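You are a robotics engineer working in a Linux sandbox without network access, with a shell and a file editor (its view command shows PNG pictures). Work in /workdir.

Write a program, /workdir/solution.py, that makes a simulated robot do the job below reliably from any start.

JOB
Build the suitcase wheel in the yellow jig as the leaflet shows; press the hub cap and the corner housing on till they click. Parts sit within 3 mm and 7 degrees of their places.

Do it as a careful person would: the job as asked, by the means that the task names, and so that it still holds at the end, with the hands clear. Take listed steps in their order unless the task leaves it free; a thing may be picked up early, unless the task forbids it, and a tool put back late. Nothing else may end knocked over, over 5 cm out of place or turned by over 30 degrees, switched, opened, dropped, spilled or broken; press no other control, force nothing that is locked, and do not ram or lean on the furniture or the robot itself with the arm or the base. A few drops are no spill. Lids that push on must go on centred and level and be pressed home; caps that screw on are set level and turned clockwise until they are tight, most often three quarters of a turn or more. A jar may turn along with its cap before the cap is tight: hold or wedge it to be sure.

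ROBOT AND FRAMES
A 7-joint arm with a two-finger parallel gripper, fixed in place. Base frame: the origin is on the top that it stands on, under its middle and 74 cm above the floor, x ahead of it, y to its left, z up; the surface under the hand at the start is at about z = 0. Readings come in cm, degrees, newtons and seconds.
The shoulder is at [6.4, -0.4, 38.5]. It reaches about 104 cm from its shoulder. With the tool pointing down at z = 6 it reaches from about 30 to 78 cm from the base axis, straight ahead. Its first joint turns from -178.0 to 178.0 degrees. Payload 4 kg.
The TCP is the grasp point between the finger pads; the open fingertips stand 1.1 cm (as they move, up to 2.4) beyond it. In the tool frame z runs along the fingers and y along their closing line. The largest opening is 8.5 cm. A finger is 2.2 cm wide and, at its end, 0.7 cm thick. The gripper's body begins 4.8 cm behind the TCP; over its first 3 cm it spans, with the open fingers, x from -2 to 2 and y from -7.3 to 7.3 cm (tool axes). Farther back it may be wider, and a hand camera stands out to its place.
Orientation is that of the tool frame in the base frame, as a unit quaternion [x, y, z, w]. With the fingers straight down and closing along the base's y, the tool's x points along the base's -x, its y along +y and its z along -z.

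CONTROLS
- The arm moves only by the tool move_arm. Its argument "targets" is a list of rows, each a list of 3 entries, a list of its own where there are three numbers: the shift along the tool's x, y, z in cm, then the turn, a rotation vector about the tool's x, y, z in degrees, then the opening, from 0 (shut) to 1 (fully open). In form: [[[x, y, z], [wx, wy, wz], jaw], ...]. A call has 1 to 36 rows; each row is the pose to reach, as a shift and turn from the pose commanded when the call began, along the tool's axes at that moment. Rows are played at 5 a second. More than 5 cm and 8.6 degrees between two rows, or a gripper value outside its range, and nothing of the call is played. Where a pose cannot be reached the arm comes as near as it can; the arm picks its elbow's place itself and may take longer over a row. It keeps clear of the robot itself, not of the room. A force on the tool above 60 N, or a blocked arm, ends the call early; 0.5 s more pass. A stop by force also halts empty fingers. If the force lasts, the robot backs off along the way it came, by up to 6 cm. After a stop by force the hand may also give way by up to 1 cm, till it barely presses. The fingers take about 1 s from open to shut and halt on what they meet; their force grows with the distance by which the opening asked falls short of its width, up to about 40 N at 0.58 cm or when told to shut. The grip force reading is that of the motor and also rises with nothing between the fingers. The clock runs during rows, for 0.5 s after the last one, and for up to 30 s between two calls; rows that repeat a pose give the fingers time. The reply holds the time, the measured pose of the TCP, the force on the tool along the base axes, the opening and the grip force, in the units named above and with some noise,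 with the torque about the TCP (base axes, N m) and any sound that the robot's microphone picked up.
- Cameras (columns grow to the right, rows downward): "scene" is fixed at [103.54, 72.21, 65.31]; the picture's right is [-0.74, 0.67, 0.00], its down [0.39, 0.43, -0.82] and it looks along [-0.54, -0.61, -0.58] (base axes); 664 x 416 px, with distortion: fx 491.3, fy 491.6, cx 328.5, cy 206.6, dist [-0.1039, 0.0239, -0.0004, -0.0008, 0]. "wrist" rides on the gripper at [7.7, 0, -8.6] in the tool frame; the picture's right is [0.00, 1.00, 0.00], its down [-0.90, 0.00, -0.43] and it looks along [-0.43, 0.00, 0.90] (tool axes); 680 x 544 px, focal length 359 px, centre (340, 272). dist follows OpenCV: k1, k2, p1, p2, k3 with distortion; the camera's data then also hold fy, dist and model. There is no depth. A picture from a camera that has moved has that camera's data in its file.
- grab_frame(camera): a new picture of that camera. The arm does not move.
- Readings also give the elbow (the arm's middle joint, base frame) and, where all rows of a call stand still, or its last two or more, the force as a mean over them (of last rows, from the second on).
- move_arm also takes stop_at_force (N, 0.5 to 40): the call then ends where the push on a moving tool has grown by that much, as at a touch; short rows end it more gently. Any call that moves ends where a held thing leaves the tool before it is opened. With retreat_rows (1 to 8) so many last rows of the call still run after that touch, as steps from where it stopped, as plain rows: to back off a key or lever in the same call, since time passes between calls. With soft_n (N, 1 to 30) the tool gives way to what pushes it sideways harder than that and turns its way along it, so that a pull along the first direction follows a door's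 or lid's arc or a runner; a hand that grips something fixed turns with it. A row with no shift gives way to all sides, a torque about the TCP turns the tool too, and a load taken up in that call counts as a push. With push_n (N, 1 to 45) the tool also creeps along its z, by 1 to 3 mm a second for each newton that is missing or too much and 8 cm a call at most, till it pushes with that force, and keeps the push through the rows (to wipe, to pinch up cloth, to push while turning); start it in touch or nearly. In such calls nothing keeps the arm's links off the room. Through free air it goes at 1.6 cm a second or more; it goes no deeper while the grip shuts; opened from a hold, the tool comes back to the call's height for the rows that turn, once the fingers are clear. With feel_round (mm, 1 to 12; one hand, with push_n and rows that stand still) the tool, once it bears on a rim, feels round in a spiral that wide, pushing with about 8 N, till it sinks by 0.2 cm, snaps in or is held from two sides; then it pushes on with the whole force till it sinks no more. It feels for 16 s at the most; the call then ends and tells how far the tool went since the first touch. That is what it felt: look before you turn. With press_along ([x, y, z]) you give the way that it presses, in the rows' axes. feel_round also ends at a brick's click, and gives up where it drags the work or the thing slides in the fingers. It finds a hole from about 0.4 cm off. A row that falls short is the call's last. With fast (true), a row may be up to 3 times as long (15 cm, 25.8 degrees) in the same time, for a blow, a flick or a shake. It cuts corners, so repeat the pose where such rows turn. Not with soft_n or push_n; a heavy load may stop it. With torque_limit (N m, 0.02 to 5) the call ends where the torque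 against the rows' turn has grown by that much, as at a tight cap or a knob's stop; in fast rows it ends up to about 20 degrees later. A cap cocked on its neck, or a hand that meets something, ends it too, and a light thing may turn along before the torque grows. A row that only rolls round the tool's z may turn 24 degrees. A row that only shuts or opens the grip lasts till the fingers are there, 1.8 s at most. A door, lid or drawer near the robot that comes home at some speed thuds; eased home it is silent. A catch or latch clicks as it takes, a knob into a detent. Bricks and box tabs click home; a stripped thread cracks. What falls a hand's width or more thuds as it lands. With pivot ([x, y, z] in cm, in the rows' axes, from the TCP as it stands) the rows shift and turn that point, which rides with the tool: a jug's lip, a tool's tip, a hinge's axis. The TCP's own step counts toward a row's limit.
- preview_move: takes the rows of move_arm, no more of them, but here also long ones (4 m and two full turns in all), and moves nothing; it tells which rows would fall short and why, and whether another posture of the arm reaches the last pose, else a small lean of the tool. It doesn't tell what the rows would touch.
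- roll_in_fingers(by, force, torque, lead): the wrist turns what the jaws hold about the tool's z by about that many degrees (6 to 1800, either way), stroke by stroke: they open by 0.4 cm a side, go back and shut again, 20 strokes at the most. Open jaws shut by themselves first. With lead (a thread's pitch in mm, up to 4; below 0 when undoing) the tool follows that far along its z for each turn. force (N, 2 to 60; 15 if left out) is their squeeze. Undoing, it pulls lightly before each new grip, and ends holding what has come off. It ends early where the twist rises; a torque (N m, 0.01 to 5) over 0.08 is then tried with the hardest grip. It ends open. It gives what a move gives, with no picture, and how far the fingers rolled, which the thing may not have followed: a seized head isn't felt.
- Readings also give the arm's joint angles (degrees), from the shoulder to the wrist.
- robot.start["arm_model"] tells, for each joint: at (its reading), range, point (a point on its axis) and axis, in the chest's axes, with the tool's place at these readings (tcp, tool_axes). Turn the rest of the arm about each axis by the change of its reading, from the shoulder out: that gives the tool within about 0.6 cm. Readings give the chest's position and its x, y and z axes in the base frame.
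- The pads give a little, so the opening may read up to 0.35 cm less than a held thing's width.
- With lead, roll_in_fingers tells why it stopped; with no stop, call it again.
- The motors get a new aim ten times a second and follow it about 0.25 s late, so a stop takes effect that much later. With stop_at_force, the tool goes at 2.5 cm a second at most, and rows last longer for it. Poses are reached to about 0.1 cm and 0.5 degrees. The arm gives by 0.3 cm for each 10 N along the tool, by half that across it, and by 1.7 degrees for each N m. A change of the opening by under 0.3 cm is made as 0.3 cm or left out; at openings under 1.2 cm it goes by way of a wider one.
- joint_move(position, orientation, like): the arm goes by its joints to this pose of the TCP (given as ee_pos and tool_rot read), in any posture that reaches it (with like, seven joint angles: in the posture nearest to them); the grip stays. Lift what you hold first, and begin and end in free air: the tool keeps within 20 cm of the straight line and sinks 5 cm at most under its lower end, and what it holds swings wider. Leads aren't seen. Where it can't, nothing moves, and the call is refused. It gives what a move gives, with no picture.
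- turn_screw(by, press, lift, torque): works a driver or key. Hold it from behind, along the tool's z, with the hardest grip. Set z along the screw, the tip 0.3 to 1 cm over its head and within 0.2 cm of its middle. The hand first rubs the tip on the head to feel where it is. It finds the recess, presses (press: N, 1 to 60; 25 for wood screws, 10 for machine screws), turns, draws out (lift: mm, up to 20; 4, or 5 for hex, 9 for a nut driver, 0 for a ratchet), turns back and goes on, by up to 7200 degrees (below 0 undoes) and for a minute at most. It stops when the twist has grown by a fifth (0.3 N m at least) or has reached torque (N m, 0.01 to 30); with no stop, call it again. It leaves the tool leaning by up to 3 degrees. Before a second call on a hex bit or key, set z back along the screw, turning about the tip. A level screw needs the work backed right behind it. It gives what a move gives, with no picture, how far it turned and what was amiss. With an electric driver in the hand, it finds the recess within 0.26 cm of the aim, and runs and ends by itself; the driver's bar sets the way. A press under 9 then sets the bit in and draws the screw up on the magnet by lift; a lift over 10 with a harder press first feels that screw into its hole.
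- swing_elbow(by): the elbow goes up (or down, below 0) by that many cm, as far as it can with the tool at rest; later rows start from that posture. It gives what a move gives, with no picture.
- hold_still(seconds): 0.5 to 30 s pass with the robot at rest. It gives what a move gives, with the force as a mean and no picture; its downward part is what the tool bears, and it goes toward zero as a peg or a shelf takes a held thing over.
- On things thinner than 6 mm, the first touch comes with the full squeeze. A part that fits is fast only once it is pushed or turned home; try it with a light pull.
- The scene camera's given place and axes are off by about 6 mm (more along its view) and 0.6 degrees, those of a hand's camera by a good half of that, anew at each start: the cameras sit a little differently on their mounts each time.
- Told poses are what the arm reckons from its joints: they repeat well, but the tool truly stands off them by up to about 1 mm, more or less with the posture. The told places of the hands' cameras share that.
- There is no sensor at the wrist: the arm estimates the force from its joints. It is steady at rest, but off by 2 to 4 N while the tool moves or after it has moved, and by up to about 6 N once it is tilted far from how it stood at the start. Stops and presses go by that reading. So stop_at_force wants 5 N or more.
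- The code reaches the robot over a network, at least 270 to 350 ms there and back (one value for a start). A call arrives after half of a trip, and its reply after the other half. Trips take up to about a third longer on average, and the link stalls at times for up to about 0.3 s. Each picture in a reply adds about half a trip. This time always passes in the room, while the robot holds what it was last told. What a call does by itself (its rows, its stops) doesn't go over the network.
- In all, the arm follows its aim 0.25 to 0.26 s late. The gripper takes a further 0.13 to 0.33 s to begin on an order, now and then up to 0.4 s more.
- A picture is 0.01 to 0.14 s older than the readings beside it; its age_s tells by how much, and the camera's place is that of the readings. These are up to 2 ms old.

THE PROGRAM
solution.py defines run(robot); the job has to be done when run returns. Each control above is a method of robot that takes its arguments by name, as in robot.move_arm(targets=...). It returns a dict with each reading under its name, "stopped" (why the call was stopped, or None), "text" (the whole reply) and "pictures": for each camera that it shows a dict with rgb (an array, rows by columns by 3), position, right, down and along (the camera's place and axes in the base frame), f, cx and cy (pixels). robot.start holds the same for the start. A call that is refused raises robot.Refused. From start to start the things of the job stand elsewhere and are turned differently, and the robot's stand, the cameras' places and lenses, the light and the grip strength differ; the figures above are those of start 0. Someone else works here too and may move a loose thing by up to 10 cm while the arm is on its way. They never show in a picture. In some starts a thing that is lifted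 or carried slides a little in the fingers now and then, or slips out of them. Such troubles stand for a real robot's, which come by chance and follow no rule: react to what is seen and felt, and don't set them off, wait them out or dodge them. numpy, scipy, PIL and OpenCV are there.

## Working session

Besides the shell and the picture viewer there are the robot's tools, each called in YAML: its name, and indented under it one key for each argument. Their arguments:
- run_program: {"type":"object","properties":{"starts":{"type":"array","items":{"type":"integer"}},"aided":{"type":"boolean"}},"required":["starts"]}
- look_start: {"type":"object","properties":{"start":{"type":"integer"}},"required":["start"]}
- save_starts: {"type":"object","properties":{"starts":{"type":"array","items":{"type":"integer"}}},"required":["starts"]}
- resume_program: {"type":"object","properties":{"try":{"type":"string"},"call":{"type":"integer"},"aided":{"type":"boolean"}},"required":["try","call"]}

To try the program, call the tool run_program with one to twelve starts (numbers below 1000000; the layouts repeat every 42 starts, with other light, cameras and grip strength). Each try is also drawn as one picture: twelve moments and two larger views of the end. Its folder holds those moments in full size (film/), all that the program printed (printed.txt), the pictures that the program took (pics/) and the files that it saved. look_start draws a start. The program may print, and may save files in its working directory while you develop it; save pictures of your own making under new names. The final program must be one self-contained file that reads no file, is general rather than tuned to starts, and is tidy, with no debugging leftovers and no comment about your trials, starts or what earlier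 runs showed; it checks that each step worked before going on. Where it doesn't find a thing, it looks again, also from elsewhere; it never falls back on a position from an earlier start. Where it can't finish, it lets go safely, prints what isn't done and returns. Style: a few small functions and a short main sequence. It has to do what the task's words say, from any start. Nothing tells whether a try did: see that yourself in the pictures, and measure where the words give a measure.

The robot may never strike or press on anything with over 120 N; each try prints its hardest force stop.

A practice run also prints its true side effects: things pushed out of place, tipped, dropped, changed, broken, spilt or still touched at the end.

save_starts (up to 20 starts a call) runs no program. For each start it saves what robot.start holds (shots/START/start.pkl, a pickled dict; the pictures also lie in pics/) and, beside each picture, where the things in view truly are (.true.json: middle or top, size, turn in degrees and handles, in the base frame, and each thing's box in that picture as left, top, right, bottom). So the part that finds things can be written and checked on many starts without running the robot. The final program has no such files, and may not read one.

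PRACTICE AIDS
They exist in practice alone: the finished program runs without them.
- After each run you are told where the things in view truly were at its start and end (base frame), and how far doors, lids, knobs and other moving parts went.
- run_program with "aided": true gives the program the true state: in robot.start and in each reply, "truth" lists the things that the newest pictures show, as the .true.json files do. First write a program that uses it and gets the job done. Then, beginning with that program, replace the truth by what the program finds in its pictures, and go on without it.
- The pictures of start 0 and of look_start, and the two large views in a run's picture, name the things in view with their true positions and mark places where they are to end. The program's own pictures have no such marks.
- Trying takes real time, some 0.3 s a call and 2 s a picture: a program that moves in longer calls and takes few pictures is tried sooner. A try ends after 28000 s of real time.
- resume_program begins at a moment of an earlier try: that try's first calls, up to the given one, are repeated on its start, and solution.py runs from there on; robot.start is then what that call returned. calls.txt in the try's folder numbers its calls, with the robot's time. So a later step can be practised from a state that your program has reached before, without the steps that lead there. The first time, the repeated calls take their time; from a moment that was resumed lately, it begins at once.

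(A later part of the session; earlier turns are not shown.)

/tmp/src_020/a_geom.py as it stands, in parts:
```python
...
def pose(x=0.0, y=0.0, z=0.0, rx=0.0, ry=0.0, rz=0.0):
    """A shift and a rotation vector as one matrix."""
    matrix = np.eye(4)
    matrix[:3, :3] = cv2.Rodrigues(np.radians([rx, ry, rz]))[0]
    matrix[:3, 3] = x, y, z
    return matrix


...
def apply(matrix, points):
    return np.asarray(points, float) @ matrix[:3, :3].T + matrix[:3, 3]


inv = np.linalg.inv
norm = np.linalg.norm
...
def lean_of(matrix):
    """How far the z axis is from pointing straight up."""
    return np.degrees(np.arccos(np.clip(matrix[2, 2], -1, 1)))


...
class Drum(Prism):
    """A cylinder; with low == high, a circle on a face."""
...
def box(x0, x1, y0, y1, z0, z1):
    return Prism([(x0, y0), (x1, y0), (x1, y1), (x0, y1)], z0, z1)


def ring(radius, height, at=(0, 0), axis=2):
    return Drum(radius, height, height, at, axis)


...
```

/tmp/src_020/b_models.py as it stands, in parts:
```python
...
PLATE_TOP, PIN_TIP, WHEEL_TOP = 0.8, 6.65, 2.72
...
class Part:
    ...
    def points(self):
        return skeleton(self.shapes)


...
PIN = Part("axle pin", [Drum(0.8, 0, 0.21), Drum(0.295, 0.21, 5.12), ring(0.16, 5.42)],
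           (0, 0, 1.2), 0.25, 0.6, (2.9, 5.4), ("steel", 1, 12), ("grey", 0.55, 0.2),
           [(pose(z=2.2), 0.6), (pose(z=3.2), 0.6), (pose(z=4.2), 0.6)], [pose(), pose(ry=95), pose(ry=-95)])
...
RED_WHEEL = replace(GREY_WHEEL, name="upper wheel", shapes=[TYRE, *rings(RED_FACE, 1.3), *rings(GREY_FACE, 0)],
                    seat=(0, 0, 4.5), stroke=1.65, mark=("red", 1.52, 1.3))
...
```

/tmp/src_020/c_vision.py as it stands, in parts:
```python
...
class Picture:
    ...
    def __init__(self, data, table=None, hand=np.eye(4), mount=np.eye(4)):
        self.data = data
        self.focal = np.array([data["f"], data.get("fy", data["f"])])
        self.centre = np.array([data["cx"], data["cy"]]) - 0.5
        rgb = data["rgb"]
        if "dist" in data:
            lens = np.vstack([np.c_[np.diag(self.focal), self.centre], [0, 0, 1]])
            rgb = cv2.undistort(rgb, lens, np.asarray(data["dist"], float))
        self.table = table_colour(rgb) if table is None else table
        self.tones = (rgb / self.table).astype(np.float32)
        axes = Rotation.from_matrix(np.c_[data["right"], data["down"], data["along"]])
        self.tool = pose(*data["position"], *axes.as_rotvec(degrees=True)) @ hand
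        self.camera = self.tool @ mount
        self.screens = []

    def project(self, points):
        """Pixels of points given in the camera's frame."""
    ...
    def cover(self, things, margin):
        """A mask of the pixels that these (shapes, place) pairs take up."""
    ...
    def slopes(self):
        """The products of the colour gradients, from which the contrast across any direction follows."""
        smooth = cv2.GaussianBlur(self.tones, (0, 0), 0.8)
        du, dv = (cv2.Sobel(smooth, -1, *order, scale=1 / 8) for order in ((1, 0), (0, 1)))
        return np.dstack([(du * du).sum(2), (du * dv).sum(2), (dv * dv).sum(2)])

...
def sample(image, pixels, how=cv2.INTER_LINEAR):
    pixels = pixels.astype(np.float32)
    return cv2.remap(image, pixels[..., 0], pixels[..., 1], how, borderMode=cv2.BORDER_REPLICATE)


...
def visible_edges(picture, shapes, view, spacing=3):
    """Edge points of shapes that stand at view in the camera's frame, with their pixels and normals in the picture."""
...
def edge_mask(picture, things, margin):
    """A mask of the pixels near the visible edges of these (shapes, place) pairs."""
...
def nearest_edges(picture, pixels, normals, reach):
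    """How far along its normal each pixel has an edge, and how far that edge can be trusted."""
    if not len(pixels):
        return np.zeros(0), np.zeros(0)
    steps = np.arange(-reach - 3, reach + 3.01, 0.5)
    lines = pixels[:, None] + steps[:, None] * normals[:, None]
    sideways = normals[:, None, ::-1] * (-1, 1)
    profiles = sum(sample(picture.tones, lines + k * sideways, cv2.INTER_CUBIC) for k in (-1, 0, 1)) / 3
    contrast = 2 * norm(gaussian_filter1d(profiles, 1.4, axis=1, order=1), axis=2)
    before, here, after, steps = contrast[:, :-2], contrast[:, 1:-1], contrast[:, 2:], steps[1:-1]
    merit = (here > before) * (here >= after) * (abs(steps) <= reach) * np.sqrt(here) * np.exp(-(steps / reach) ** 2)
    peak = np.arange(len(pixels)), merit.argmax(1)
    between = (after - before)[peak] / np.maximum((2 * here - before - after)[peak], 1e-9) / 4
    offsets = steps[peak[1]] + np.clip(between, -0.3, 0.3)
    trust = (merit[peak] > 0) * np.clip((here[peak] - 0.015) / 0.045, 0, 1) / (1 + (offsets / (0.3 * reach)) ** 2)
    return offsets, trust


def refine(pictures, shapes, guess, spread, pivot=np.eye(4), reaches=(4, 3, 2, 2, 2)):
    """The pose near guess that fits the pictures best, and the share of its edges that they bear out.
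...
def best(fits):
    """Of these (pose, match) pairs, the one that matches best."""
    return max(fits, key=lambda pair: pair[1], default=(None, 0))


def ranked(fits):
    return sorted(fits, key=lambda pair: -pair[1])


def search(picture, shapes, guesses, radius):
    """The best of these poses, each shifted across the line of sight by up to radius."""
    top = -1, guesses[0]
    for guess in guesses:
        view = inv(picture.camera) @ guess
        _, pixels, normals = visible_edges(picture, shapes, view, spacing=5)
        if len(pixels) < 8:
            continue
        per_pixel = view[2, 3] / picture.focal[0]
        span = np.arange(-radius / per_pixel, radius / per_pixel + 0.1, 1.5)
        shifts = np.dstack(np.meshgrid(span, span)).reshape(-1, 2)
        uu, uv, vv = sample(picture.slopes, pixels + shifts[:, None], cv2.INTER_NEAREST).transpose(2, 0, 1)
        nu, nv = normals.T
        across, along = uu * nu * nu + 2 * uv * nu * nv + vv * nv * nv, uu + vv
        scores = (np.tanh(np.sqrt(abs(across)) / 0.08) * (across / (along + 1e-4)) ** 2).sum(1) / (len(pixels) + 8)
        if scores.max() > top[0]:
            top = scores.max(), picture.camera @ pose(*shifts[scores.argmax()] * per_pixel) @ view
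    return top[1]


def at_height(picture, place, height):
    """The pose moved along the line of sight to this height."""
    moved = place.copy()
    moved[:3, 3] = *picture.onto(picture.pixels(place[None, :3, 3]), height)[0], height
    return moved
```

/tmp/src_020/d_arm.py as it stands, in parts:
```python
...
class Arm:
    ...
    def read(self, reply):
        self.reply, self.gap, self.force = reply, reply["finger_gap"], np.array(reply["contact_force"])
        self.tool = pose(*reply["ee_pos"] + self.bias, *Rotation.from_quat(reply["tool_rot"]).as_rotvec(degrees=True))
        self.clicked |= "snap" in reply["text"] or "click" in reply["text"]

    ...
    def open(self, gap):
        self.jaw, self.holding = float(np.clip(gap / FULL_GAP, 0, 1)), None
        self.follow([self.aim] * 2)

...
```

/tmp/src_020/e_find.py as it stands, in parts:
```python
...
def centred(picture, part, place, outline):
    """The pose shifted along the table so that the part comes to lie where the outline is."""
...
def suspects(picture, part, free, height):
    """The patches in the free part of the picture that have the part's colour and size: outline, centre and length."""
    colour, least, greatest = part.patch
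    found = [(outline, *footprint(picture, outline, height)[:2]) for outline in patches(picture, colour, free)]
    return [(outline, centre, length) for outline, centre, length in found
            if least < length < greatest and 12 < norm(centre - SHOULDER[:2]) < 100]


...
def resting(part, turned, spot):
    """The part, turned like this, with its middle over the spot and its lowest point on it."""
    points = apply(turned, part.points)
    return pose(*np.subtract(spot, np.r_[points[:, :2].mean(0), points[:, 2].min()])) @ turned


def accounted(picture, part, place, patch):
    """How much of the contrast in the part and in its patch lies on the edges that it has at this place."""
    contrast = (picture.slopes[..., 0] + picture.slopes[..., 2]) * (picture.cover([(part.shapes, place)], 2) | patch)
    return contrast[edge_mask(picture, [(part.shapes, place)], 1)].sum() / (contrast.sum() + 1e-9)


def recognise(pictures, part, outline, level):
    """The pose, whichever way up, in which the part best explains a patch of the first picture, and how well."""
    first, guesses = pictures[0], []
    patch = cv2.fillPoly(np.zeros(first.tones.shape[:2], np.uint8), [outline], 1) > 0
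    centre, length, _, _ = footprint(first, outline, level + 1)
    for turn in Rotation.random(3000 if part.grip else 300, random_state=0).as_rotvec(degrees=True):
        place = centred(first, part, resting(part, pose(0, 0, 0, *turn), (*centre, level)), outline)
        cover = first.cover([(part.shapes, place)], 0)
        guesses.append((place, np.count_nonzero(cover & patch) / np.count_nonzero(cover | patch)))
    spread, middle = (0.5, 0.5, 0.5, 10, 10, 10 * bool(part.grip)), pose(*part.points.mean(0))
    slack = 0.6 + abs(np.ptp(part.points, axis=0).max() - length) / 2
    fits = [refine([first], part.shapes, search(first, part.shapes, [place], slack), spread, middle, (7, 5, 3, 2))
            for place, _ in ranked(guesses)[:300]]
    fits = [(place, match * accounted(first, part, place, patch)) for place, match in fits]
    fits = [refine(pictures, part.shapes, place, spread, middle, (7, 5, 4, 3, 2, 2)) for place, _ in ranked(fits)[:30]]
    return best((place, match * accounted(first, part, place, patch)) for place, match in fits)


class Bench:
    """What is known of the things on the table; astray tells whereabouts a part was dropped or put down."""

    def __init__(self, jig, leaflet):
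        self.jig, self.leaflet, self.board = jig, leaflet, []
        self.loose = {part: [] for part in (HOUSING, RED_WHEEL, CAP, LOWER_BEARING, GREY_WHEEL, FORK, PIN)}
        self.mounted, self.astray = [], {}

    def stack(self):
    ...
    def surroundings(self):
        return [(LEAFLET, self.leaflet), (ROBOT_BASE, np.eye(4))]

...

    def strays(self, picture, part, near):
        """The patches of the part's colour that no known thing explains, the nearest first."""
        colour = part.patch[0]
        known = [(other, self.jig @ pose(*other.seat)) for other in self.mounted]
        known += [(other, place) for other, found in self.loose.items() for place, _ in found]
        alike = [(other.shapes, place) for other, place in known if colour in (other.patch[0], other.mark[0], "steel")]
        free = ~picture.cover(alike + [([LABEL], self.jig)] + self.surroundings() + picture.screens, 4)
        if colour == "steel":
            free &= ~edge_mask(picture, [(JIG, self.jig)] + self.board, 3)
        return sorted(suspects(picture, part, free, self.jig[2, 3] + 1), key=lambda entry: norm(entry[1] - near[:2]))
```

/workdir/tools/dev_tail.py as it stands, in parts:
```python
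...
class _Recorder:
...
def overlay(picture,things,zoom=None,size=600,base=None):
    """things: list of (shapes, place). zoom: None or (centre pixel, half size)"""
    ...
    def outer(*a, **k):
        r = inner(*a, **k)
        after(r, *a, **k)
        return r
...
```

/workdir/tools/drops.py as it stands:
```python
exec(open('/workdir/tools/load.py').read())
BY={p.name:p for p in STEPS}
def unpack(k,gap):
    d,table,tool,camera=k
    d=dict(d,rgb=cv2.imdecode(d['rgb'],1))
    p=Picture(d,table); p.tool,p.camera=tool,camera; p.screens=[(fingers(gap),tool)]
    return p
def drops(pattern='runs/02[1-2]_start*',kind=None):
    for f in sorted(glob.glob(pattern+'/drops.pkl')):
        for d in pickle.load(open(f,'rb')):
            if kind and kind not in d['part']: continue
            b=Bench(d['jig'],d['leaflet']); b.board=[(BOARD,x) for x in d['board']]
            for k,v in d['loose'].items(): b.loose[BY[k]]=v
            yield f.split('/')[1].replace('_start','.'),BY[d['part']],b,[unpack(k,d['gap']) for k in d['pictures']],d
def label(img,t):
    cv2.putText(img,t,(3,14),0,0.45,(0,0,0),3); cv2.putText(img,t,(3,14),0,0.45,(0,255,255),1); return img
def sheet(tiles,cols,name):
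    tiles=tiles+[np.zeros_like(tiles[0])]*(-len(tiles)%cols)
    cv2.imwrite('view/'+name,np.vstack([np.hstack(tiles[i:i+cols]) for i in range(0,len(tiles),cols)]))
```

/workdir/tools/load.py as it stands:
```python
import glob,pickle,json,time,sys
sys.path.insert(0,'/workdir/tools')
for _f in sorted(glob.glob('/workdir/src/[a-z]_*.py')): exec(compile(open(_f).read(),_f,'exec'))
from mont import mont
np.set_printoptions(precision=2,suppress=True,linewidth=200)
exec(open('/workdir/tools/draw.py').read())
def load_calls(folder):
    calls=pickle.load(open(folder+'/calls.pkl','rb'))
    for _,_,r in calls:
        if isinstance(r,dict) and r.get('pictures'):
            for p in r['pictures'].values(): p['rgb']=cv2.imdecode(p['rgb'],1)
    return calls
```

View /workdir/view/a.jpg

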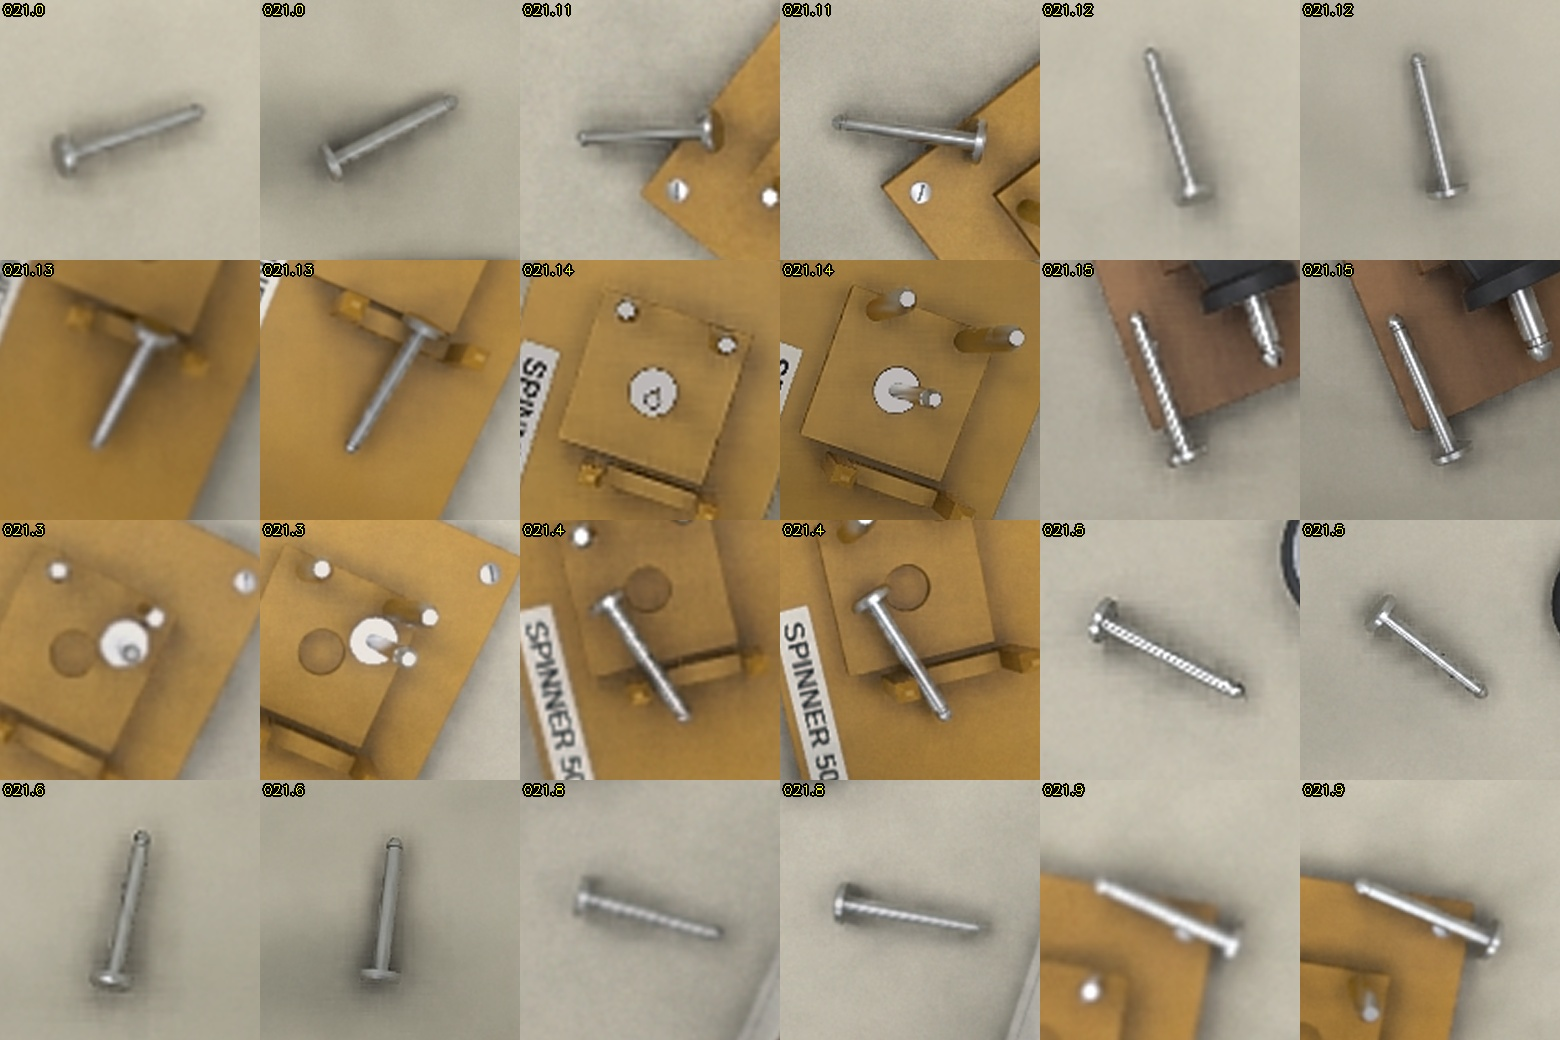

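```bash
cd /workdir; python - <<'E'
p='src/c_vision.py'; s=open(p).read()
a=s.index('def search('); b=s.index('def at_height')
s=s[:a]+'''def likeness(picture, shapes, place, shifts):
    """How well the edges in the picture match the shapes, moved from place by each of the shifts."""
    _, pixels, normals = visible_edges(picture, shapes, inv(picture.camera) @ place, spacing=5)
    if len(pixels) < 8:
        return np.zeros(len(shifts))
    moves = picture.pixels(place[:3, 3] + shifts) - picture.pixels(place[:3, 3])
    uu, uv, vv = sample(picture.slopes, pixels + moves[:, None], cv2.INTER_NEAREST).transpose(2, 0, 1)
    nu, nv = normals.T
    across = uu * nu * nu + 2 * uv * nu * nv + vv * nv * nv
    return (np.tanh(np.sqrt(abs(across)) / 0.08) * (across / (uu + vv + 1e-4)) ** 2).sum(1) / (len(pixels) + 8)


def shifted(pictures, shapes, place, shifts):
    """The pose moved by the shift that matches the pictures best, and how well."""
    scores = sum(likeness(picture, shapes, place, shifts) for picture in pictures)
    return pose(*shifts[scores.argmax()]) @ place, scores.max()


def search(picture, shapes, guesses, radius):
    """The best of these poses, each shifted across the line of sight by up to radius."""
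    step = 1.5 * abs(inv(picture.camera) @ guesses[0])[2, 3] / picture.focal[0]
    span = np.arange(-radius, radius + step / 15, step)
    shifts = np.dstack(np.meshgrid(span, span)).reshape(-1, 2) @ picture.camera[:3, :2].T
    return best(shifted([picture], shapes, guess, shifts) for guess in guesses)[0]


'''+s[b:]
s=s.replace('''        self.screens = []

    def project''','''        self.screens, self.heeded = [], np.ones(rgb.shape[:2], np.float32)

    def ignore(self, mask):
        """From now on the edges under this mask do not count."""
        self.heeded[mask] = self.slopes[mask] = 0

    def project''')
s=s.replace('''    trust = (merit[peak] > 0) * np.clip((here[peak] - 0.015) / 0.045, 0, 1) / (1 + (offsets / (0.3 * reach)) ** 2)
    return offsets, trust''','''    trust = (merit[peak] > 0) * np.clip((here[peak] - 0.015) / 0.045, 0, 1) / (1 + (offsets / (0.3 * reach)) ** 2)
    return offsets, trust * sample(picture.heeded, (pixels + offsets[:, None] * normals)[None])[0]''')
open(p,'w').write(s)

p='src/b_models.py'; s=open(p).read()
a=s.index('LABEL = '); b=s.index('TYRE,')
s=s[:a]+'''JIG_BODY = [box(-6, 13.5, -5.5, 5.5, 0.06, PLATE_TOP), box(-2.99, 2.68, -2.79, 2.79, PLATE_TOP, 1.42), ring(0.85, 1.42),
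            box(3, 3.68, -0.77, 2.77, PLATE_TOP, 1.9),
            box(3, 3.68, -1.55, -0.77, PLATE_TOP, 3.75), box(3, 3.68, 2.77, 3.55, PLATE_TOP, 3.75)]
JIG_FITTINGS = [box(-0.27, 7.27, -5.11, -3.69, 0.82, 0.82),
                *[ring(0.37, 0.92, (x, y)) for x in (-5, 12.5) for y in (-4.5, 4.5)],
                *[Drum(0.39, 1.42, 5.62, (-2.44, y)) for y in (-1.7, 1.7)],
                *[ring(0.2, 6.22, (-2.44, y)) for y in (-1.7, 1.7)]]
JIG = JIG_BODY + JIG_FITTINGS
'''+s[b:]
open(p,'w').write(s)

p='src/e_find.py'; s=open(p).read()
a=s.index('    def strays(')
s=s[:a]+'''    def strays(self, picture, part, near):
        """The patches of the part's colour that no known thing explains, the nearest first."""
        colour = part.patch[0]
        known = [(other, self.jig @ pose(*other.seat)) for other in self.mounted]
        known += [(other, place) for other, found in self.loose.items() for place, _ in found]
        alike = [(other.shapes, place) for other, place in known if colour in (other.patch[0], other.mark[0], "steel")]
        explained = picture.cover(alike + self.surroundings() + picture.screens, 4)
        if colour == "steel":
            explained |= edge_mask(picture, [(JIG, self.jig)] + self.board, 2) | picture.cover([(JIG_FITTINGS, self.jig)], 3)
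        found = suspects(picture, part, ~explained, self.jig[2, 3] + 1)
        picture.ignore(explained)
        return sorted(found, key=lambda entry: norm(entry[1] - near[:2]))
'''
open(p,'w').write(s)
E
cat > /tmp/e1.py <<'E'
exec(open('tools/drops.py').read())
T=[]
for n,part,b,P,d in drops(kind=sys.argv[1] if len(sys.argv)>1 else None):
    t=d['truth']; c=np.array(t['centre'][:2]) if t else d['centre']
    S=b.strays(P[0],part,d['near']); S1=b.strays(P[1],part,d['centre'])
    print(n,part.name[-7:].ljust(8),t and t['tilt'],'near %.0f'%norm(c-d['near'][:2]),'| over',' '.join('%.1f/%.1f'%(norm(s[1]-c),s[2]) for s in S[:8]),'| close',' '.join('%.1f/%.1f'%(norm(s[1]-c),s[2]) for s in S1[:4]))
E
python /tmp/e1.py
```

```text
021.0 xle pin  96 near 14 | over 22.4/1.4 21.9/10.5 7.4/6.3 15.6/8.4 23.7/7.7 0.7/7.0 14.9/3.2 28.1/2.2 | close 0.4/6.7 5.2/7.9 7.9/2.0 8.7/6.6
021.0 bearing  None near 6 | over 0.0/1.6 | close 0.1/1.6
021.0 el fork  None near 2 | over 0.0/6.5 21.8/6.2 43.0/8.6 42.6/9.0 | close 21.7/7.3 24.6/5.1 26.5/5.0
021.0 hub cap  None near 7 | over 0.0/2.1 | close 0.1/2.2
021.11 xle pin  105 near 8 | over 8.1/1.8 6.4/2.4 4.6/8.4 10.2/3.0 11.7/1.1 10.3/5.0 9.7/2.9 20.9/7.7 | close 2.4/2.9 5.0/2.0 5.3/7.5 5.1/9.4
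021.11 bearing  0 near 1 | over 0.3/1.5 | close 0.3/1.7
021.11 el fork  73 near 4 | over 1.1/5.5 | close 1.0/5.7
021.11 hub cap  180 near 18 | over 0.1/2.3 | close 0.1/2.2
021.12 xle pin  96 near 9 | over 13.0/3.5 15.7/2.8 0.6/6.9 17.9/1.6 19.5/1.7 21.0/2.4 21.1/3.4 20.4/2.9 | close 0.2/6.4 14.9/5.1 18.1/1.3 17.9/6.8
021.12 bearing  180 near 6 | over 0.2/1.4 | close 0.2/1.6
021.12 el fork  79 near 1 | over 1.1/5.7 18.2/5.6 | close 1.3/6.0 17.5/4.3
021.12 hub cap  0 near 5 | over 0.3/2.1 | close 0.2/2.1
021.13 xle pin  106 near 5 | over 3.2/1.2 6.3/8.5 9.5/1.8 0.9/4.4 11.1/3.5 9.1/2.0 8.8/2.4 10.1/1.8 | close 0.7/4.4 2.1/1.9 3.0/1.3 4.3/3.1
021.13 housing  3 near 6 | over 0.3/6.5 | close 0.5/7.1
021.13 r wheel  0 near 7 | over 0.2/4.9 25.7/5.8 | close 0.3/5.2 24.4/5.6 26.9/5.5
021.13 hub cap  180 near 7 | over 0.2/2.1 | close 0.1/2.3
021.14 xle pin  0 near 0 | over 3.7/6.3 3.6/3.1 5.0/3.4 12.4/3.7 13.4/7.5 13.8/3.3 14.4/2.8 14.5/5.0 | close 0.3/1.0 1.6/1.1 3.9/1.1 6.0/1.2
021.14 bearing  180 near 5 | over 0.2/1.4 | close 0.1/1.5
021.14 el fork  72 near 2 | over 0.7/5.5 21.8/7.5 | close 0.9/6.1 19.6/4.2 23.4/6.1
021.15 xle pin  90 near 4 | over 2.5/1.3 4.4/10.2 9.7/3.6 5.1/1.2 12.7/10.0 15.2/6.5 15.2/2.1 14.3/3.5 | close 1.2/3.9 3.1/1.8 5.8/3.6 9.5/3.3
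021.15 r wheel  0 near 10 | over 0.2/5.1 | close 0.2/5.0 25.5/4.4 27.2/5.1
021.15 hub cap  0 near 2 | over 0.5/2.1 | close 0.4/2.1
021.3 xle pin  0 near 2 | over 0.3/2.8 2.5/6.7 3.4/5.1 5.7/3.4 13.0/3.4 15.2/11.4 17.4/5.4 21.5/3.5 | close 0.2/2.6 1.8/1.2 2.8/2.1 1.8/1.3
021.3 bearing  0 near 4 | over 0.1/1.5 | close 0.1/1.6 27.9/1.7
021.3 el fork  96 near 16 | over 0.8/5.7 | close 0.9/5.4 27.9/7.8
021.4 xle pin  90 near 2 | over 1.0/4.3 4.4/10.1 3.0/4.3 11.0/1.3 11.6/2.2 13.5/2.4 14.4/2.3 12.2/10.3 | close 1.0/4.2 1.8/1.2 1.7/1.2 2.6/2.0
021.4 bearing  0 near 27 | over 28.2/1.5 0.5/1.7 | close 0.3/1.6
021.4 el fork  79 near 28 | over 1.3/6.0 64.8/7.0 61.9/6.8 | close 0.6/6.8
021.5 xle pin  96 near 16 | over 13.8/1.1 13.6/6.8 18.8/6.9 19.0/3.6 26.9/3.4 24.2/3.8 7.2/7.1 26.6/5.4 | close 0.2/6.6 7.0/6.3 7.4/2.3 9.7/3.3
021.5 el fork  87 near 2 | over 0.8/5.6 16.3/5.0 14.3/4.6 | close 1.3/6.5 14.4/4.4
021.5 hub cap  0 near 5 | over 0.2/2.0 | close 0.1/2.1
021.6 xle pin  96 near 12 | over 13.5/4.8 20.5/6.8 14.7/7.4 0.8/6.9 26.6/1.6 29.4/3.3 17.4/3.6 35.7/10.2 | close 0.5/6.4 11.8/2.6 12.2/6.9 13.0/6.5
021.6 housing  4 near 7 | over 0.2/5.8 | close 0.3/6.2
021.6 el fork  79 near 8 | over 1.2/5.5 19.2/5.1 | close 1.4/6.3 19.8/7.0 25.1/7.4 26.5/7.3
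021.6 hub cap  0 near 6 | over 0.1/2.1 | close 0.2/2.2
021.8 xle pin  96 near 6 | over 0.2/6.9 7.7/7.3 12.9/9.9 9.8/3.2 16.0/2.4 12.5/5.6 18.9/3.7 18.3/11.4 | close 0.3/6.4 6.6/6.4 9.0/1.6 10.1/2.7
021.8 el fork  78 near 13 | over 1.1/5.5 40.3/5.5 | close 1.2/5.7
021.8 hub cap  0 near 2 | over 0.2/2.0 | close 0.1/2.1
021.9 xle pin  90 near 4 | over 4.7/10.5 1.6/2.9 10.4/1.5 10.7/1.8 11.1/1.0 17.6/1.3 15.6/3.5 18.5/4.5 | close 1.4/2.0 1.4/3.9 6.3/7.9 7.0/1.2
021.9 housing  0 near 13 | over 0.4/6.2 | close 0.2/6.2
021.9 el fork  96 near 12 | over 0.6/6.5 27.6/6.6 25.6/4.7 | close 0.3/7.1 25.4/5.0
021.9 hub cap  90 near 0 | over 0.3/1.6 24.4/3.5 | close 0.3/2.1 25.1/3.6
```

```bash
cd /workdir; cat > /tmp/e2.py <<'E'
exec(open('tools/drops.py').read())
cv2.setNumThreads(1)
from multiprocessing import Pool
if len(sys.argv)>2: exec(open(sys.argv[2]).read())
D=list(drops(kind=sys.argv[1] if len(sys.argv)>1 and sys.argv[1]!='all' else None))
def one(i):
    n,part,b,P,d=D[i]
    t=d['truth']; c=np.array(t['centre'][:2]) if t else d['centre']
    S=[b.strays(p,part,d['centre']) for p in P[1:]][0]
    if not S or norm(S[0][1]-c)>4: return n+' '+part.name+' no patch',None,None
    t0=time.time()
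    place,m=recognise(P[1:],part,S[0],b.jig[2,3])
    pts=apply(place,part.points); mid=(pts.min(0)+pts.max(0))/2
    lean=lean_of(place); lean=180-lean if part is RED_WHEEL else lean
    txt=f"{n:7s}{part.name[-7:]:8s} m {m:.2f} lean {lean:4.0f} / {t and t['tilt']} d {(mid-t['centre']).round(1) if t else ''} low {pts[:,2].min()-b.jig[2,3]:.2f} {time.time()-t0:.0f}s"
    return txt,[label(overlay(p,[(part.shapes,place)],'auto',200),f'{n} {m:.2f}') for p in P[1:3]],place
with Pool(2) as pool: R=pool.map(one,range(len(D)),1)
for r in sorted(R,key=lambda r:r[0][7:15]): print(r[0])
pickle.dump([r[2] for r in R],open('/tmp/rec_%s.pkl'%(sys.argv[1] if len(sys.argv)>1 else 'all'),'wb'))
sheet([x for r in sorted(R,key=lambda r:r[0][7:15]) if r[1] for x in r[1]],8,'a.jpg')
E
python - <<'E'
p='/workdir/src/e_find.py'; s=open(p).read()
a=s.index('def recognise('); b=s.index('class Bench')
s=s[:a]+'''def recognise(pictures, part, suspect, level):
    """The pose, whichever way up, in which the part best explains a patch of the first picture, and how well."""
    (outline, centre, length), first, guesses = suspect, pictures[0], []
    patch = cv2.fillPoly(np.zeros(first.tones.shape[:2], np.uint8), [outline], 1) > 0
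    for turn in Rotation.random(3000 if part.grip else 300, random_state=0).as_rotvec(degrees=True):
        place = centred(first, part, resting(part, pose(0, 0, 0, *turn), (*centre, level)), outline)
        cover = first.cover([(part.shapes, place)], 0)
        guesses.append((place, np.count_nonzero(cover & patch) / np.count_nonzero(cover | patch)))
    spread, middle = (0.5, 0.5, 0.5, 10, 10, 10 * bool(part.grip)), pose(*part.points.mean(0))
    slack = 0.6 + abs(np.ptp(part.points, axis=0).max() - length) / 2
    fits = [refine([first], part.shapes, search(first, part.shapes, [place], slack), spread, middle, (7, 5, 3, 2))
            for place, _ in ranked(guesses)[:300]]
    fits = [(place, match * accounted(first, part, place, patch)) for place, match in fits]
    deep = [shifted(pictures, part.shapes, place, np.outer(np.arange(-0.06, 0.2, 0.004), (first.camera - place @ middle)[:3, 3]))[0]
            for place, _ in ranked(fits)[:30]]
    fits = [refine(pictures, part.shapes, place, spread, middle, (7, 5, 4, 3, 2, 2)) for place in deep]
    return best((place, match * accounted(first, part, place, patch)) for place, match in fits)


'''+s[b:]
open(p,'w').write(s)
E
export OMP_NUM_THREADS=1 OPENBLAS_NUM_THREADS=1; time python /tmp/e2.py all
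```

```text
021.0  bearing  m 0.75 lean    6 / None d  low -0.09 3s
021.11 bearing  m 0.78 lean    3 / 0 d [-0.1  0.  -0. ] low 1.37 4s
021.12 bearing  m 0.76 lean    5 / 180 d [ 0.2 -0.1 -0. ] low -0.20 4s
021.14 bearing  m 0.84 lean    4 / 180 d [-0.1 -0.1 -0. ] low -0.07 4s
021.3  bearing  m 0.70 lean    4 / 0 d [0.  0.1 0. ] low 0.68 4s
021.4  bearing  m 0.77 lean    6 / 0 d [-0.2 -0.1 -0. ] low -0.06 4s
021.11 el fork  m 0.31 lean   90 / 73 d [0.  0.3 0. ] low 0.87 11s
021.12 el fork  m 0.29 lean   13 / 79 d [0.3 0.  0.2] low 1.32 11s
021.14 el fork  m 0.15 lean   81 / 72 d [ 0.1  1.4 -0.6] low -0.76 11s
021.3  el fork  m 0.37 lean   85 / 96 d [ 0.1 -0.   0.1] low -0.01 11s
021.4  el fork  m 0.32 lean   11 / 79 d [-0.4 -0.1  0.2] low 0.12 10s
021.5  el fork  m 0.21 lean  102 / 87 d [-0.  -0.1  0.1] low 1.67 10s
021.6  el fork  m 0.20 lean  161 / 79 d [-0.5  0.3  0.4] low -0.14 11s
021.8  el fork  m 0.38 lean  167 / 78 d [-0.4 -0.   0.1] low 0.02 11s
021.9  el fork  m 0.40 lean   90 / 96 d [-0.3  0.4  0.1] low 0.09 10s
021.0 wheel fork no patch
021.13 housing  m 0.47 lean   87 / 3 d [-0.   0.2 -0. ] low -0.01 14s
021.6  housing  m 0.50 lean   90 / 4 d [-0.1  0.1 -0. ] low -0.18 13s
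021.9  housing  m 0.22 lean   90 / 0 d [-0.   0.2 -0.3] low -0.26 14s
021.0  hub cap  m 0.62 lean    1 / None d  low -0.01 3s
021.11 hub cap  m 0.63 lean  179 / 180 d [-0.1  0.   0.1] low 0.10 3s
021.12 hub cap  m 0.64 lean    1 / 0 d [ 0.2  0.1 -0.1] low -0.18 3s
021.13 hub cap  m 0.67 lean  179 / 180 d [-0.   0.1 -0. ] low 0.81 4s
021.15 hub cap  m 0.50 lean    1 / 0 d [ 0.   0.1 -0.1] low 0.09 3s
021.5  hub cap  m 0.67 lean    1 / 0 d [-0.1 -0.  -0.1] low -0.08 3s
021.6  hub cap  m 0.67 lean    0 / 0 d [-0.1  0.1 -0.1] low -0.15 3s
021.8  hub cap  m 0.62 lean    1 / 0 d [-0.1 -0.1 -0.2] low -0.09 3s
021.9  hub cap  m 0.29 lean   77 / 90 d [-0.1  0.3 -0. ] low 1.08 3s
021.13 r wheel  m 0.67 lean    0 / 0 d [ 0.   0.2 -0.1] low -0.03 7s
021.15 r wheel  m 0.61 lean    1 / 0 d [ 0.1  0.2 -0.1] low 0.06 7s
021.0  xle pin  m 0.21 lean   98 / 96 d [-0.2  0.2  0.4] low 0.13 4s
021.11 xle pin  m 0.19 lean  103 / 105 d [0.3 0.  0.1] low -0.02 5s
021.12 xle pin  m 0.22 lean   74 / 96 d [-0.2 -0.1 -0.9] low -1.59 4s
021.13 xle pin  m 0.13 lean   49 / 106 d [-0.3  0.5 -0.9] low -1.25 4s
021.14 xle pin  m 0.27 lean    1 / 0 d [-0.1 -0.1  0.2] low 1.31 6s
021.15 xle pin  m 0.20 lean  102 / 90 d [-0.2 -0.1 -0.3] low -0.19 4s
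021.3  xle pin  m 0.48 lean    0 / 0 d [0.  0.1 0.2] low 1.48 5s
021.4  xle pin  m 0.18 lean   84 / 90 d [-0.1  0.2 -1.1] low 0.31 4s
021.5  xle pin  m 0.26 lean  102 / 96 d [ 0.5 -0.1  0.3] low -0.18 4s
021.6  xle pin  m 0.28 lean   98 / 96 d [ 0.2 -0.2 -1. ] low -1.44 4s
021.8  xle pin  m 0.19 lean  100 / 96 d [ 0.3 -0.1  0.4] low 0.03 4s
021.9  xle pin  m 0.23 lean   89 / 90 d [-0.3  0.1  0.1] low 0.45 5s
real	2m14.916s
user	4m19.647s
sys	0m1.599s
```

View /workdir/view/a.jpg

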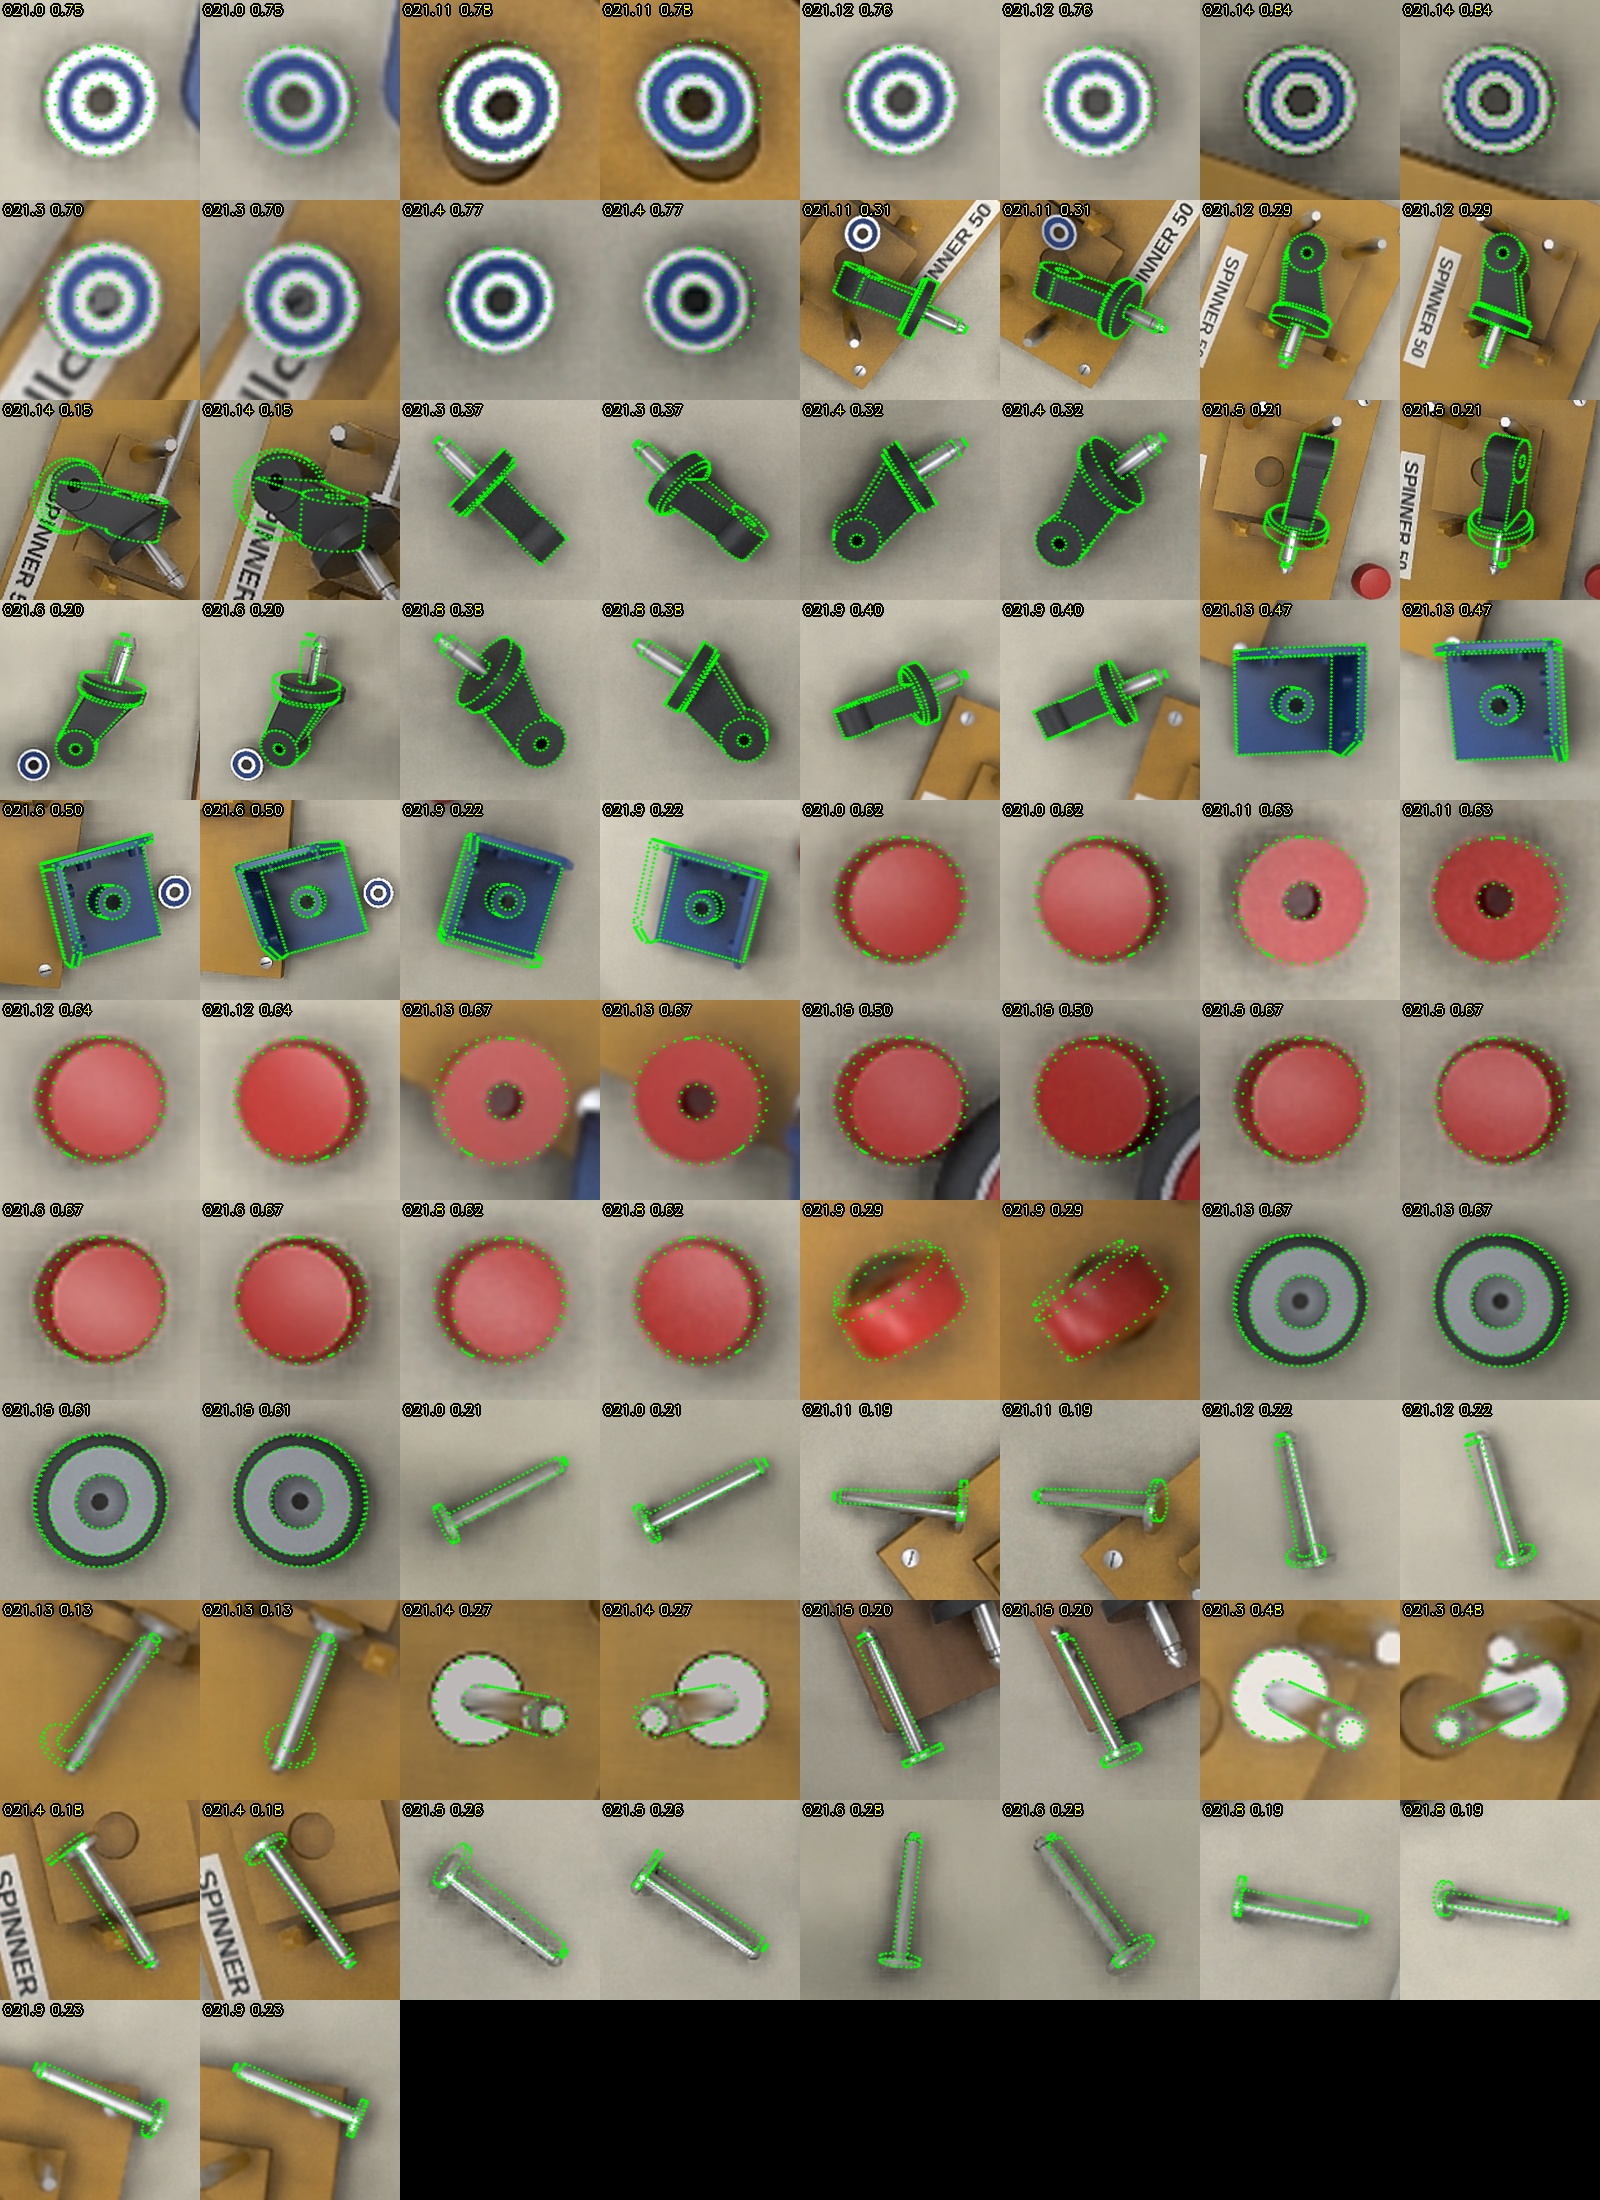

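```bash
cd /workdir; cat > /tmp/e3.py <<'E'
exec(open('tools/drops.py').read())
R=pickle.load(open('/tmp/rec_all.pkl','rb'))
T=[]
for (n,part,b,P,d),place in zip(drops(),R):
    if part is not PIN or d['truth']['tilt']<45: continue
    ax=place[:3,2].copy(); ax[2]=0; ax/=norm(ax); side=np.cross([0,0,1],ax); c=np.array(d['truth']['centre'])
    u,v=np.meshgrid(np.arange(-3.6,3.6,0.02),np.arange(-1.2,1.2,0.02))
    row=[]
    for p in P:
        px=p.pixels(c+u[...,None]*ax+v[...,None]*side)
        row.append(label(np.clip(sample(p.tones,px,cv2.INTER_CUBIC)*np.array([190,185,170]),0,255).astype(np.uint8)[...,::-1].copy(),n))
    T+=row
sheet(T,4,'a.jpg')
E
python /tmp/e3.py
```

```text
(no output)
```

View /workdir/view/a.jpg

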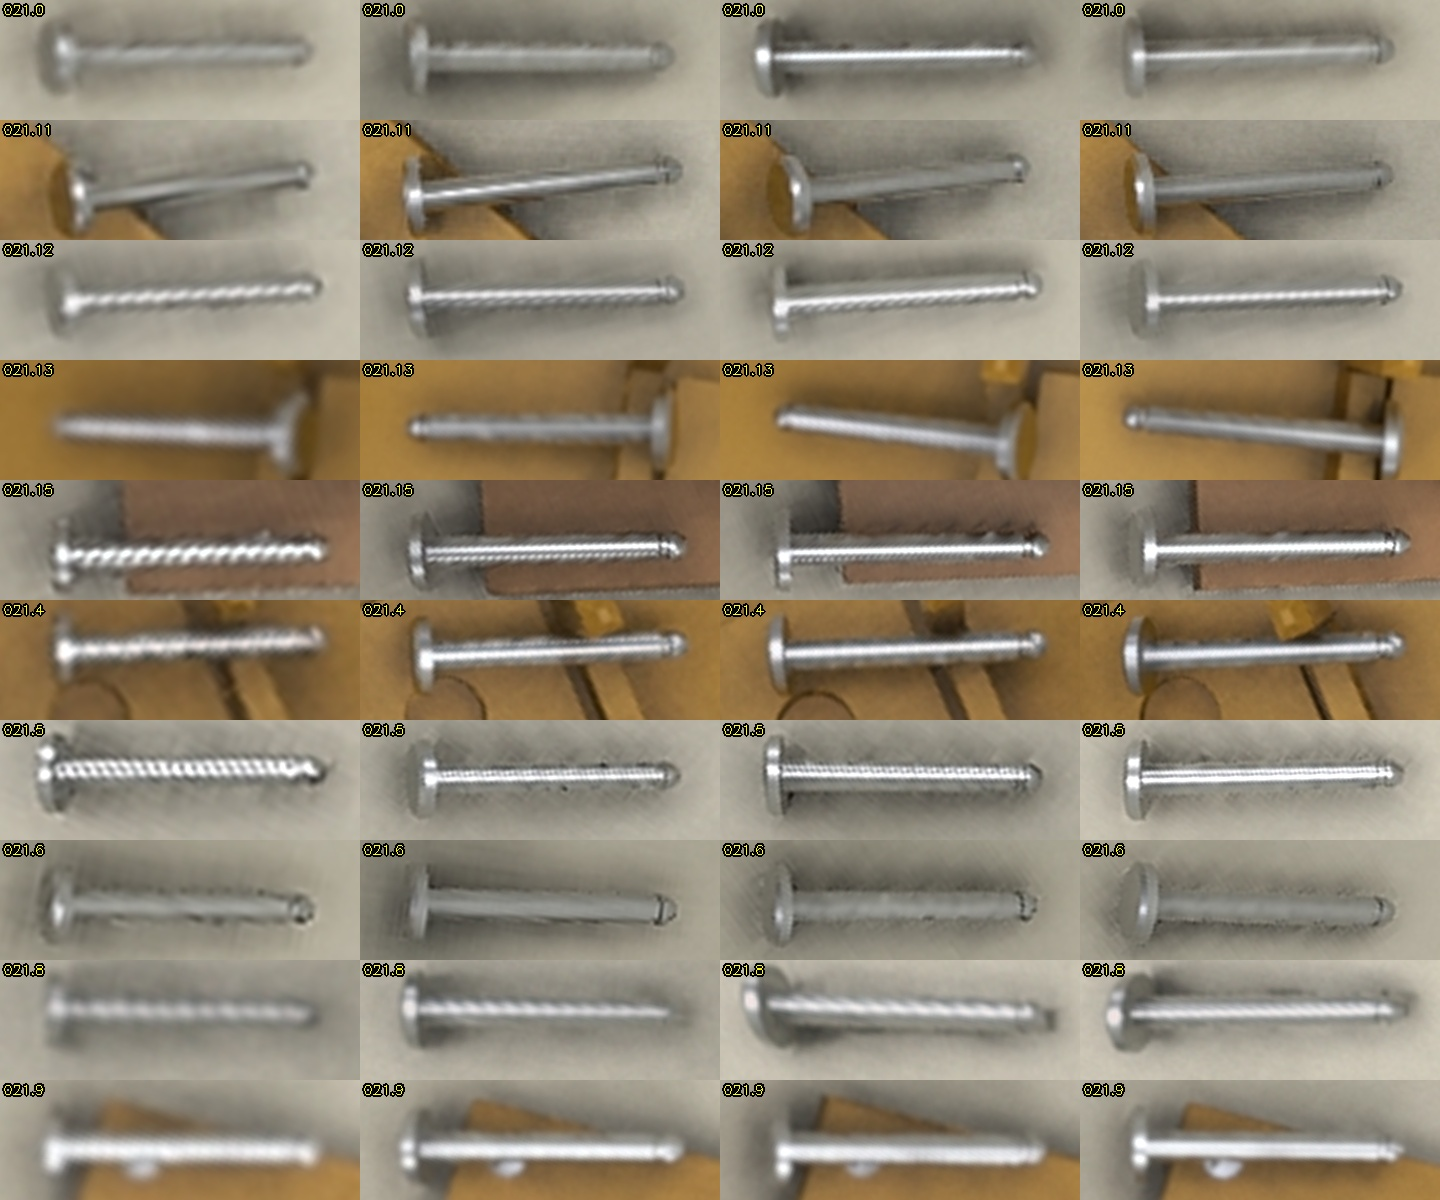

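```bash
cd /workdir; cat > /tmp/e4.py <<'E'
exec(open('tools/drops.py').read())
def shine(p,size):
    f=cv2.GaussianBlur(2*p.tones[...,2]-p.tones[...,0],(0,0),size/10)
    return cv2.morphologyEx(f,cv2.MORPH_TOPHAT,cv2.getStructuringElement(cv2.MORPH_ELLIPSE,(size,size)))
T=[];U=[]
for n,part,b,P,d in drops(kind='pin'):
    c=np.array(d['truth']['centre'])
    for p,h,size in ((P[0],130,9),(P[1],70,15)):
        s=shine(p,size); p.tones=np.dstack([np.sqrt(s)*1.6]*3)
        T.append(label(overlay(p,[],(p.pixels(c[None])[0],h),260),n))
sheet(T,6,'a.jpg')
E
python /tmp/e4.py
```

```text
(no output)
```

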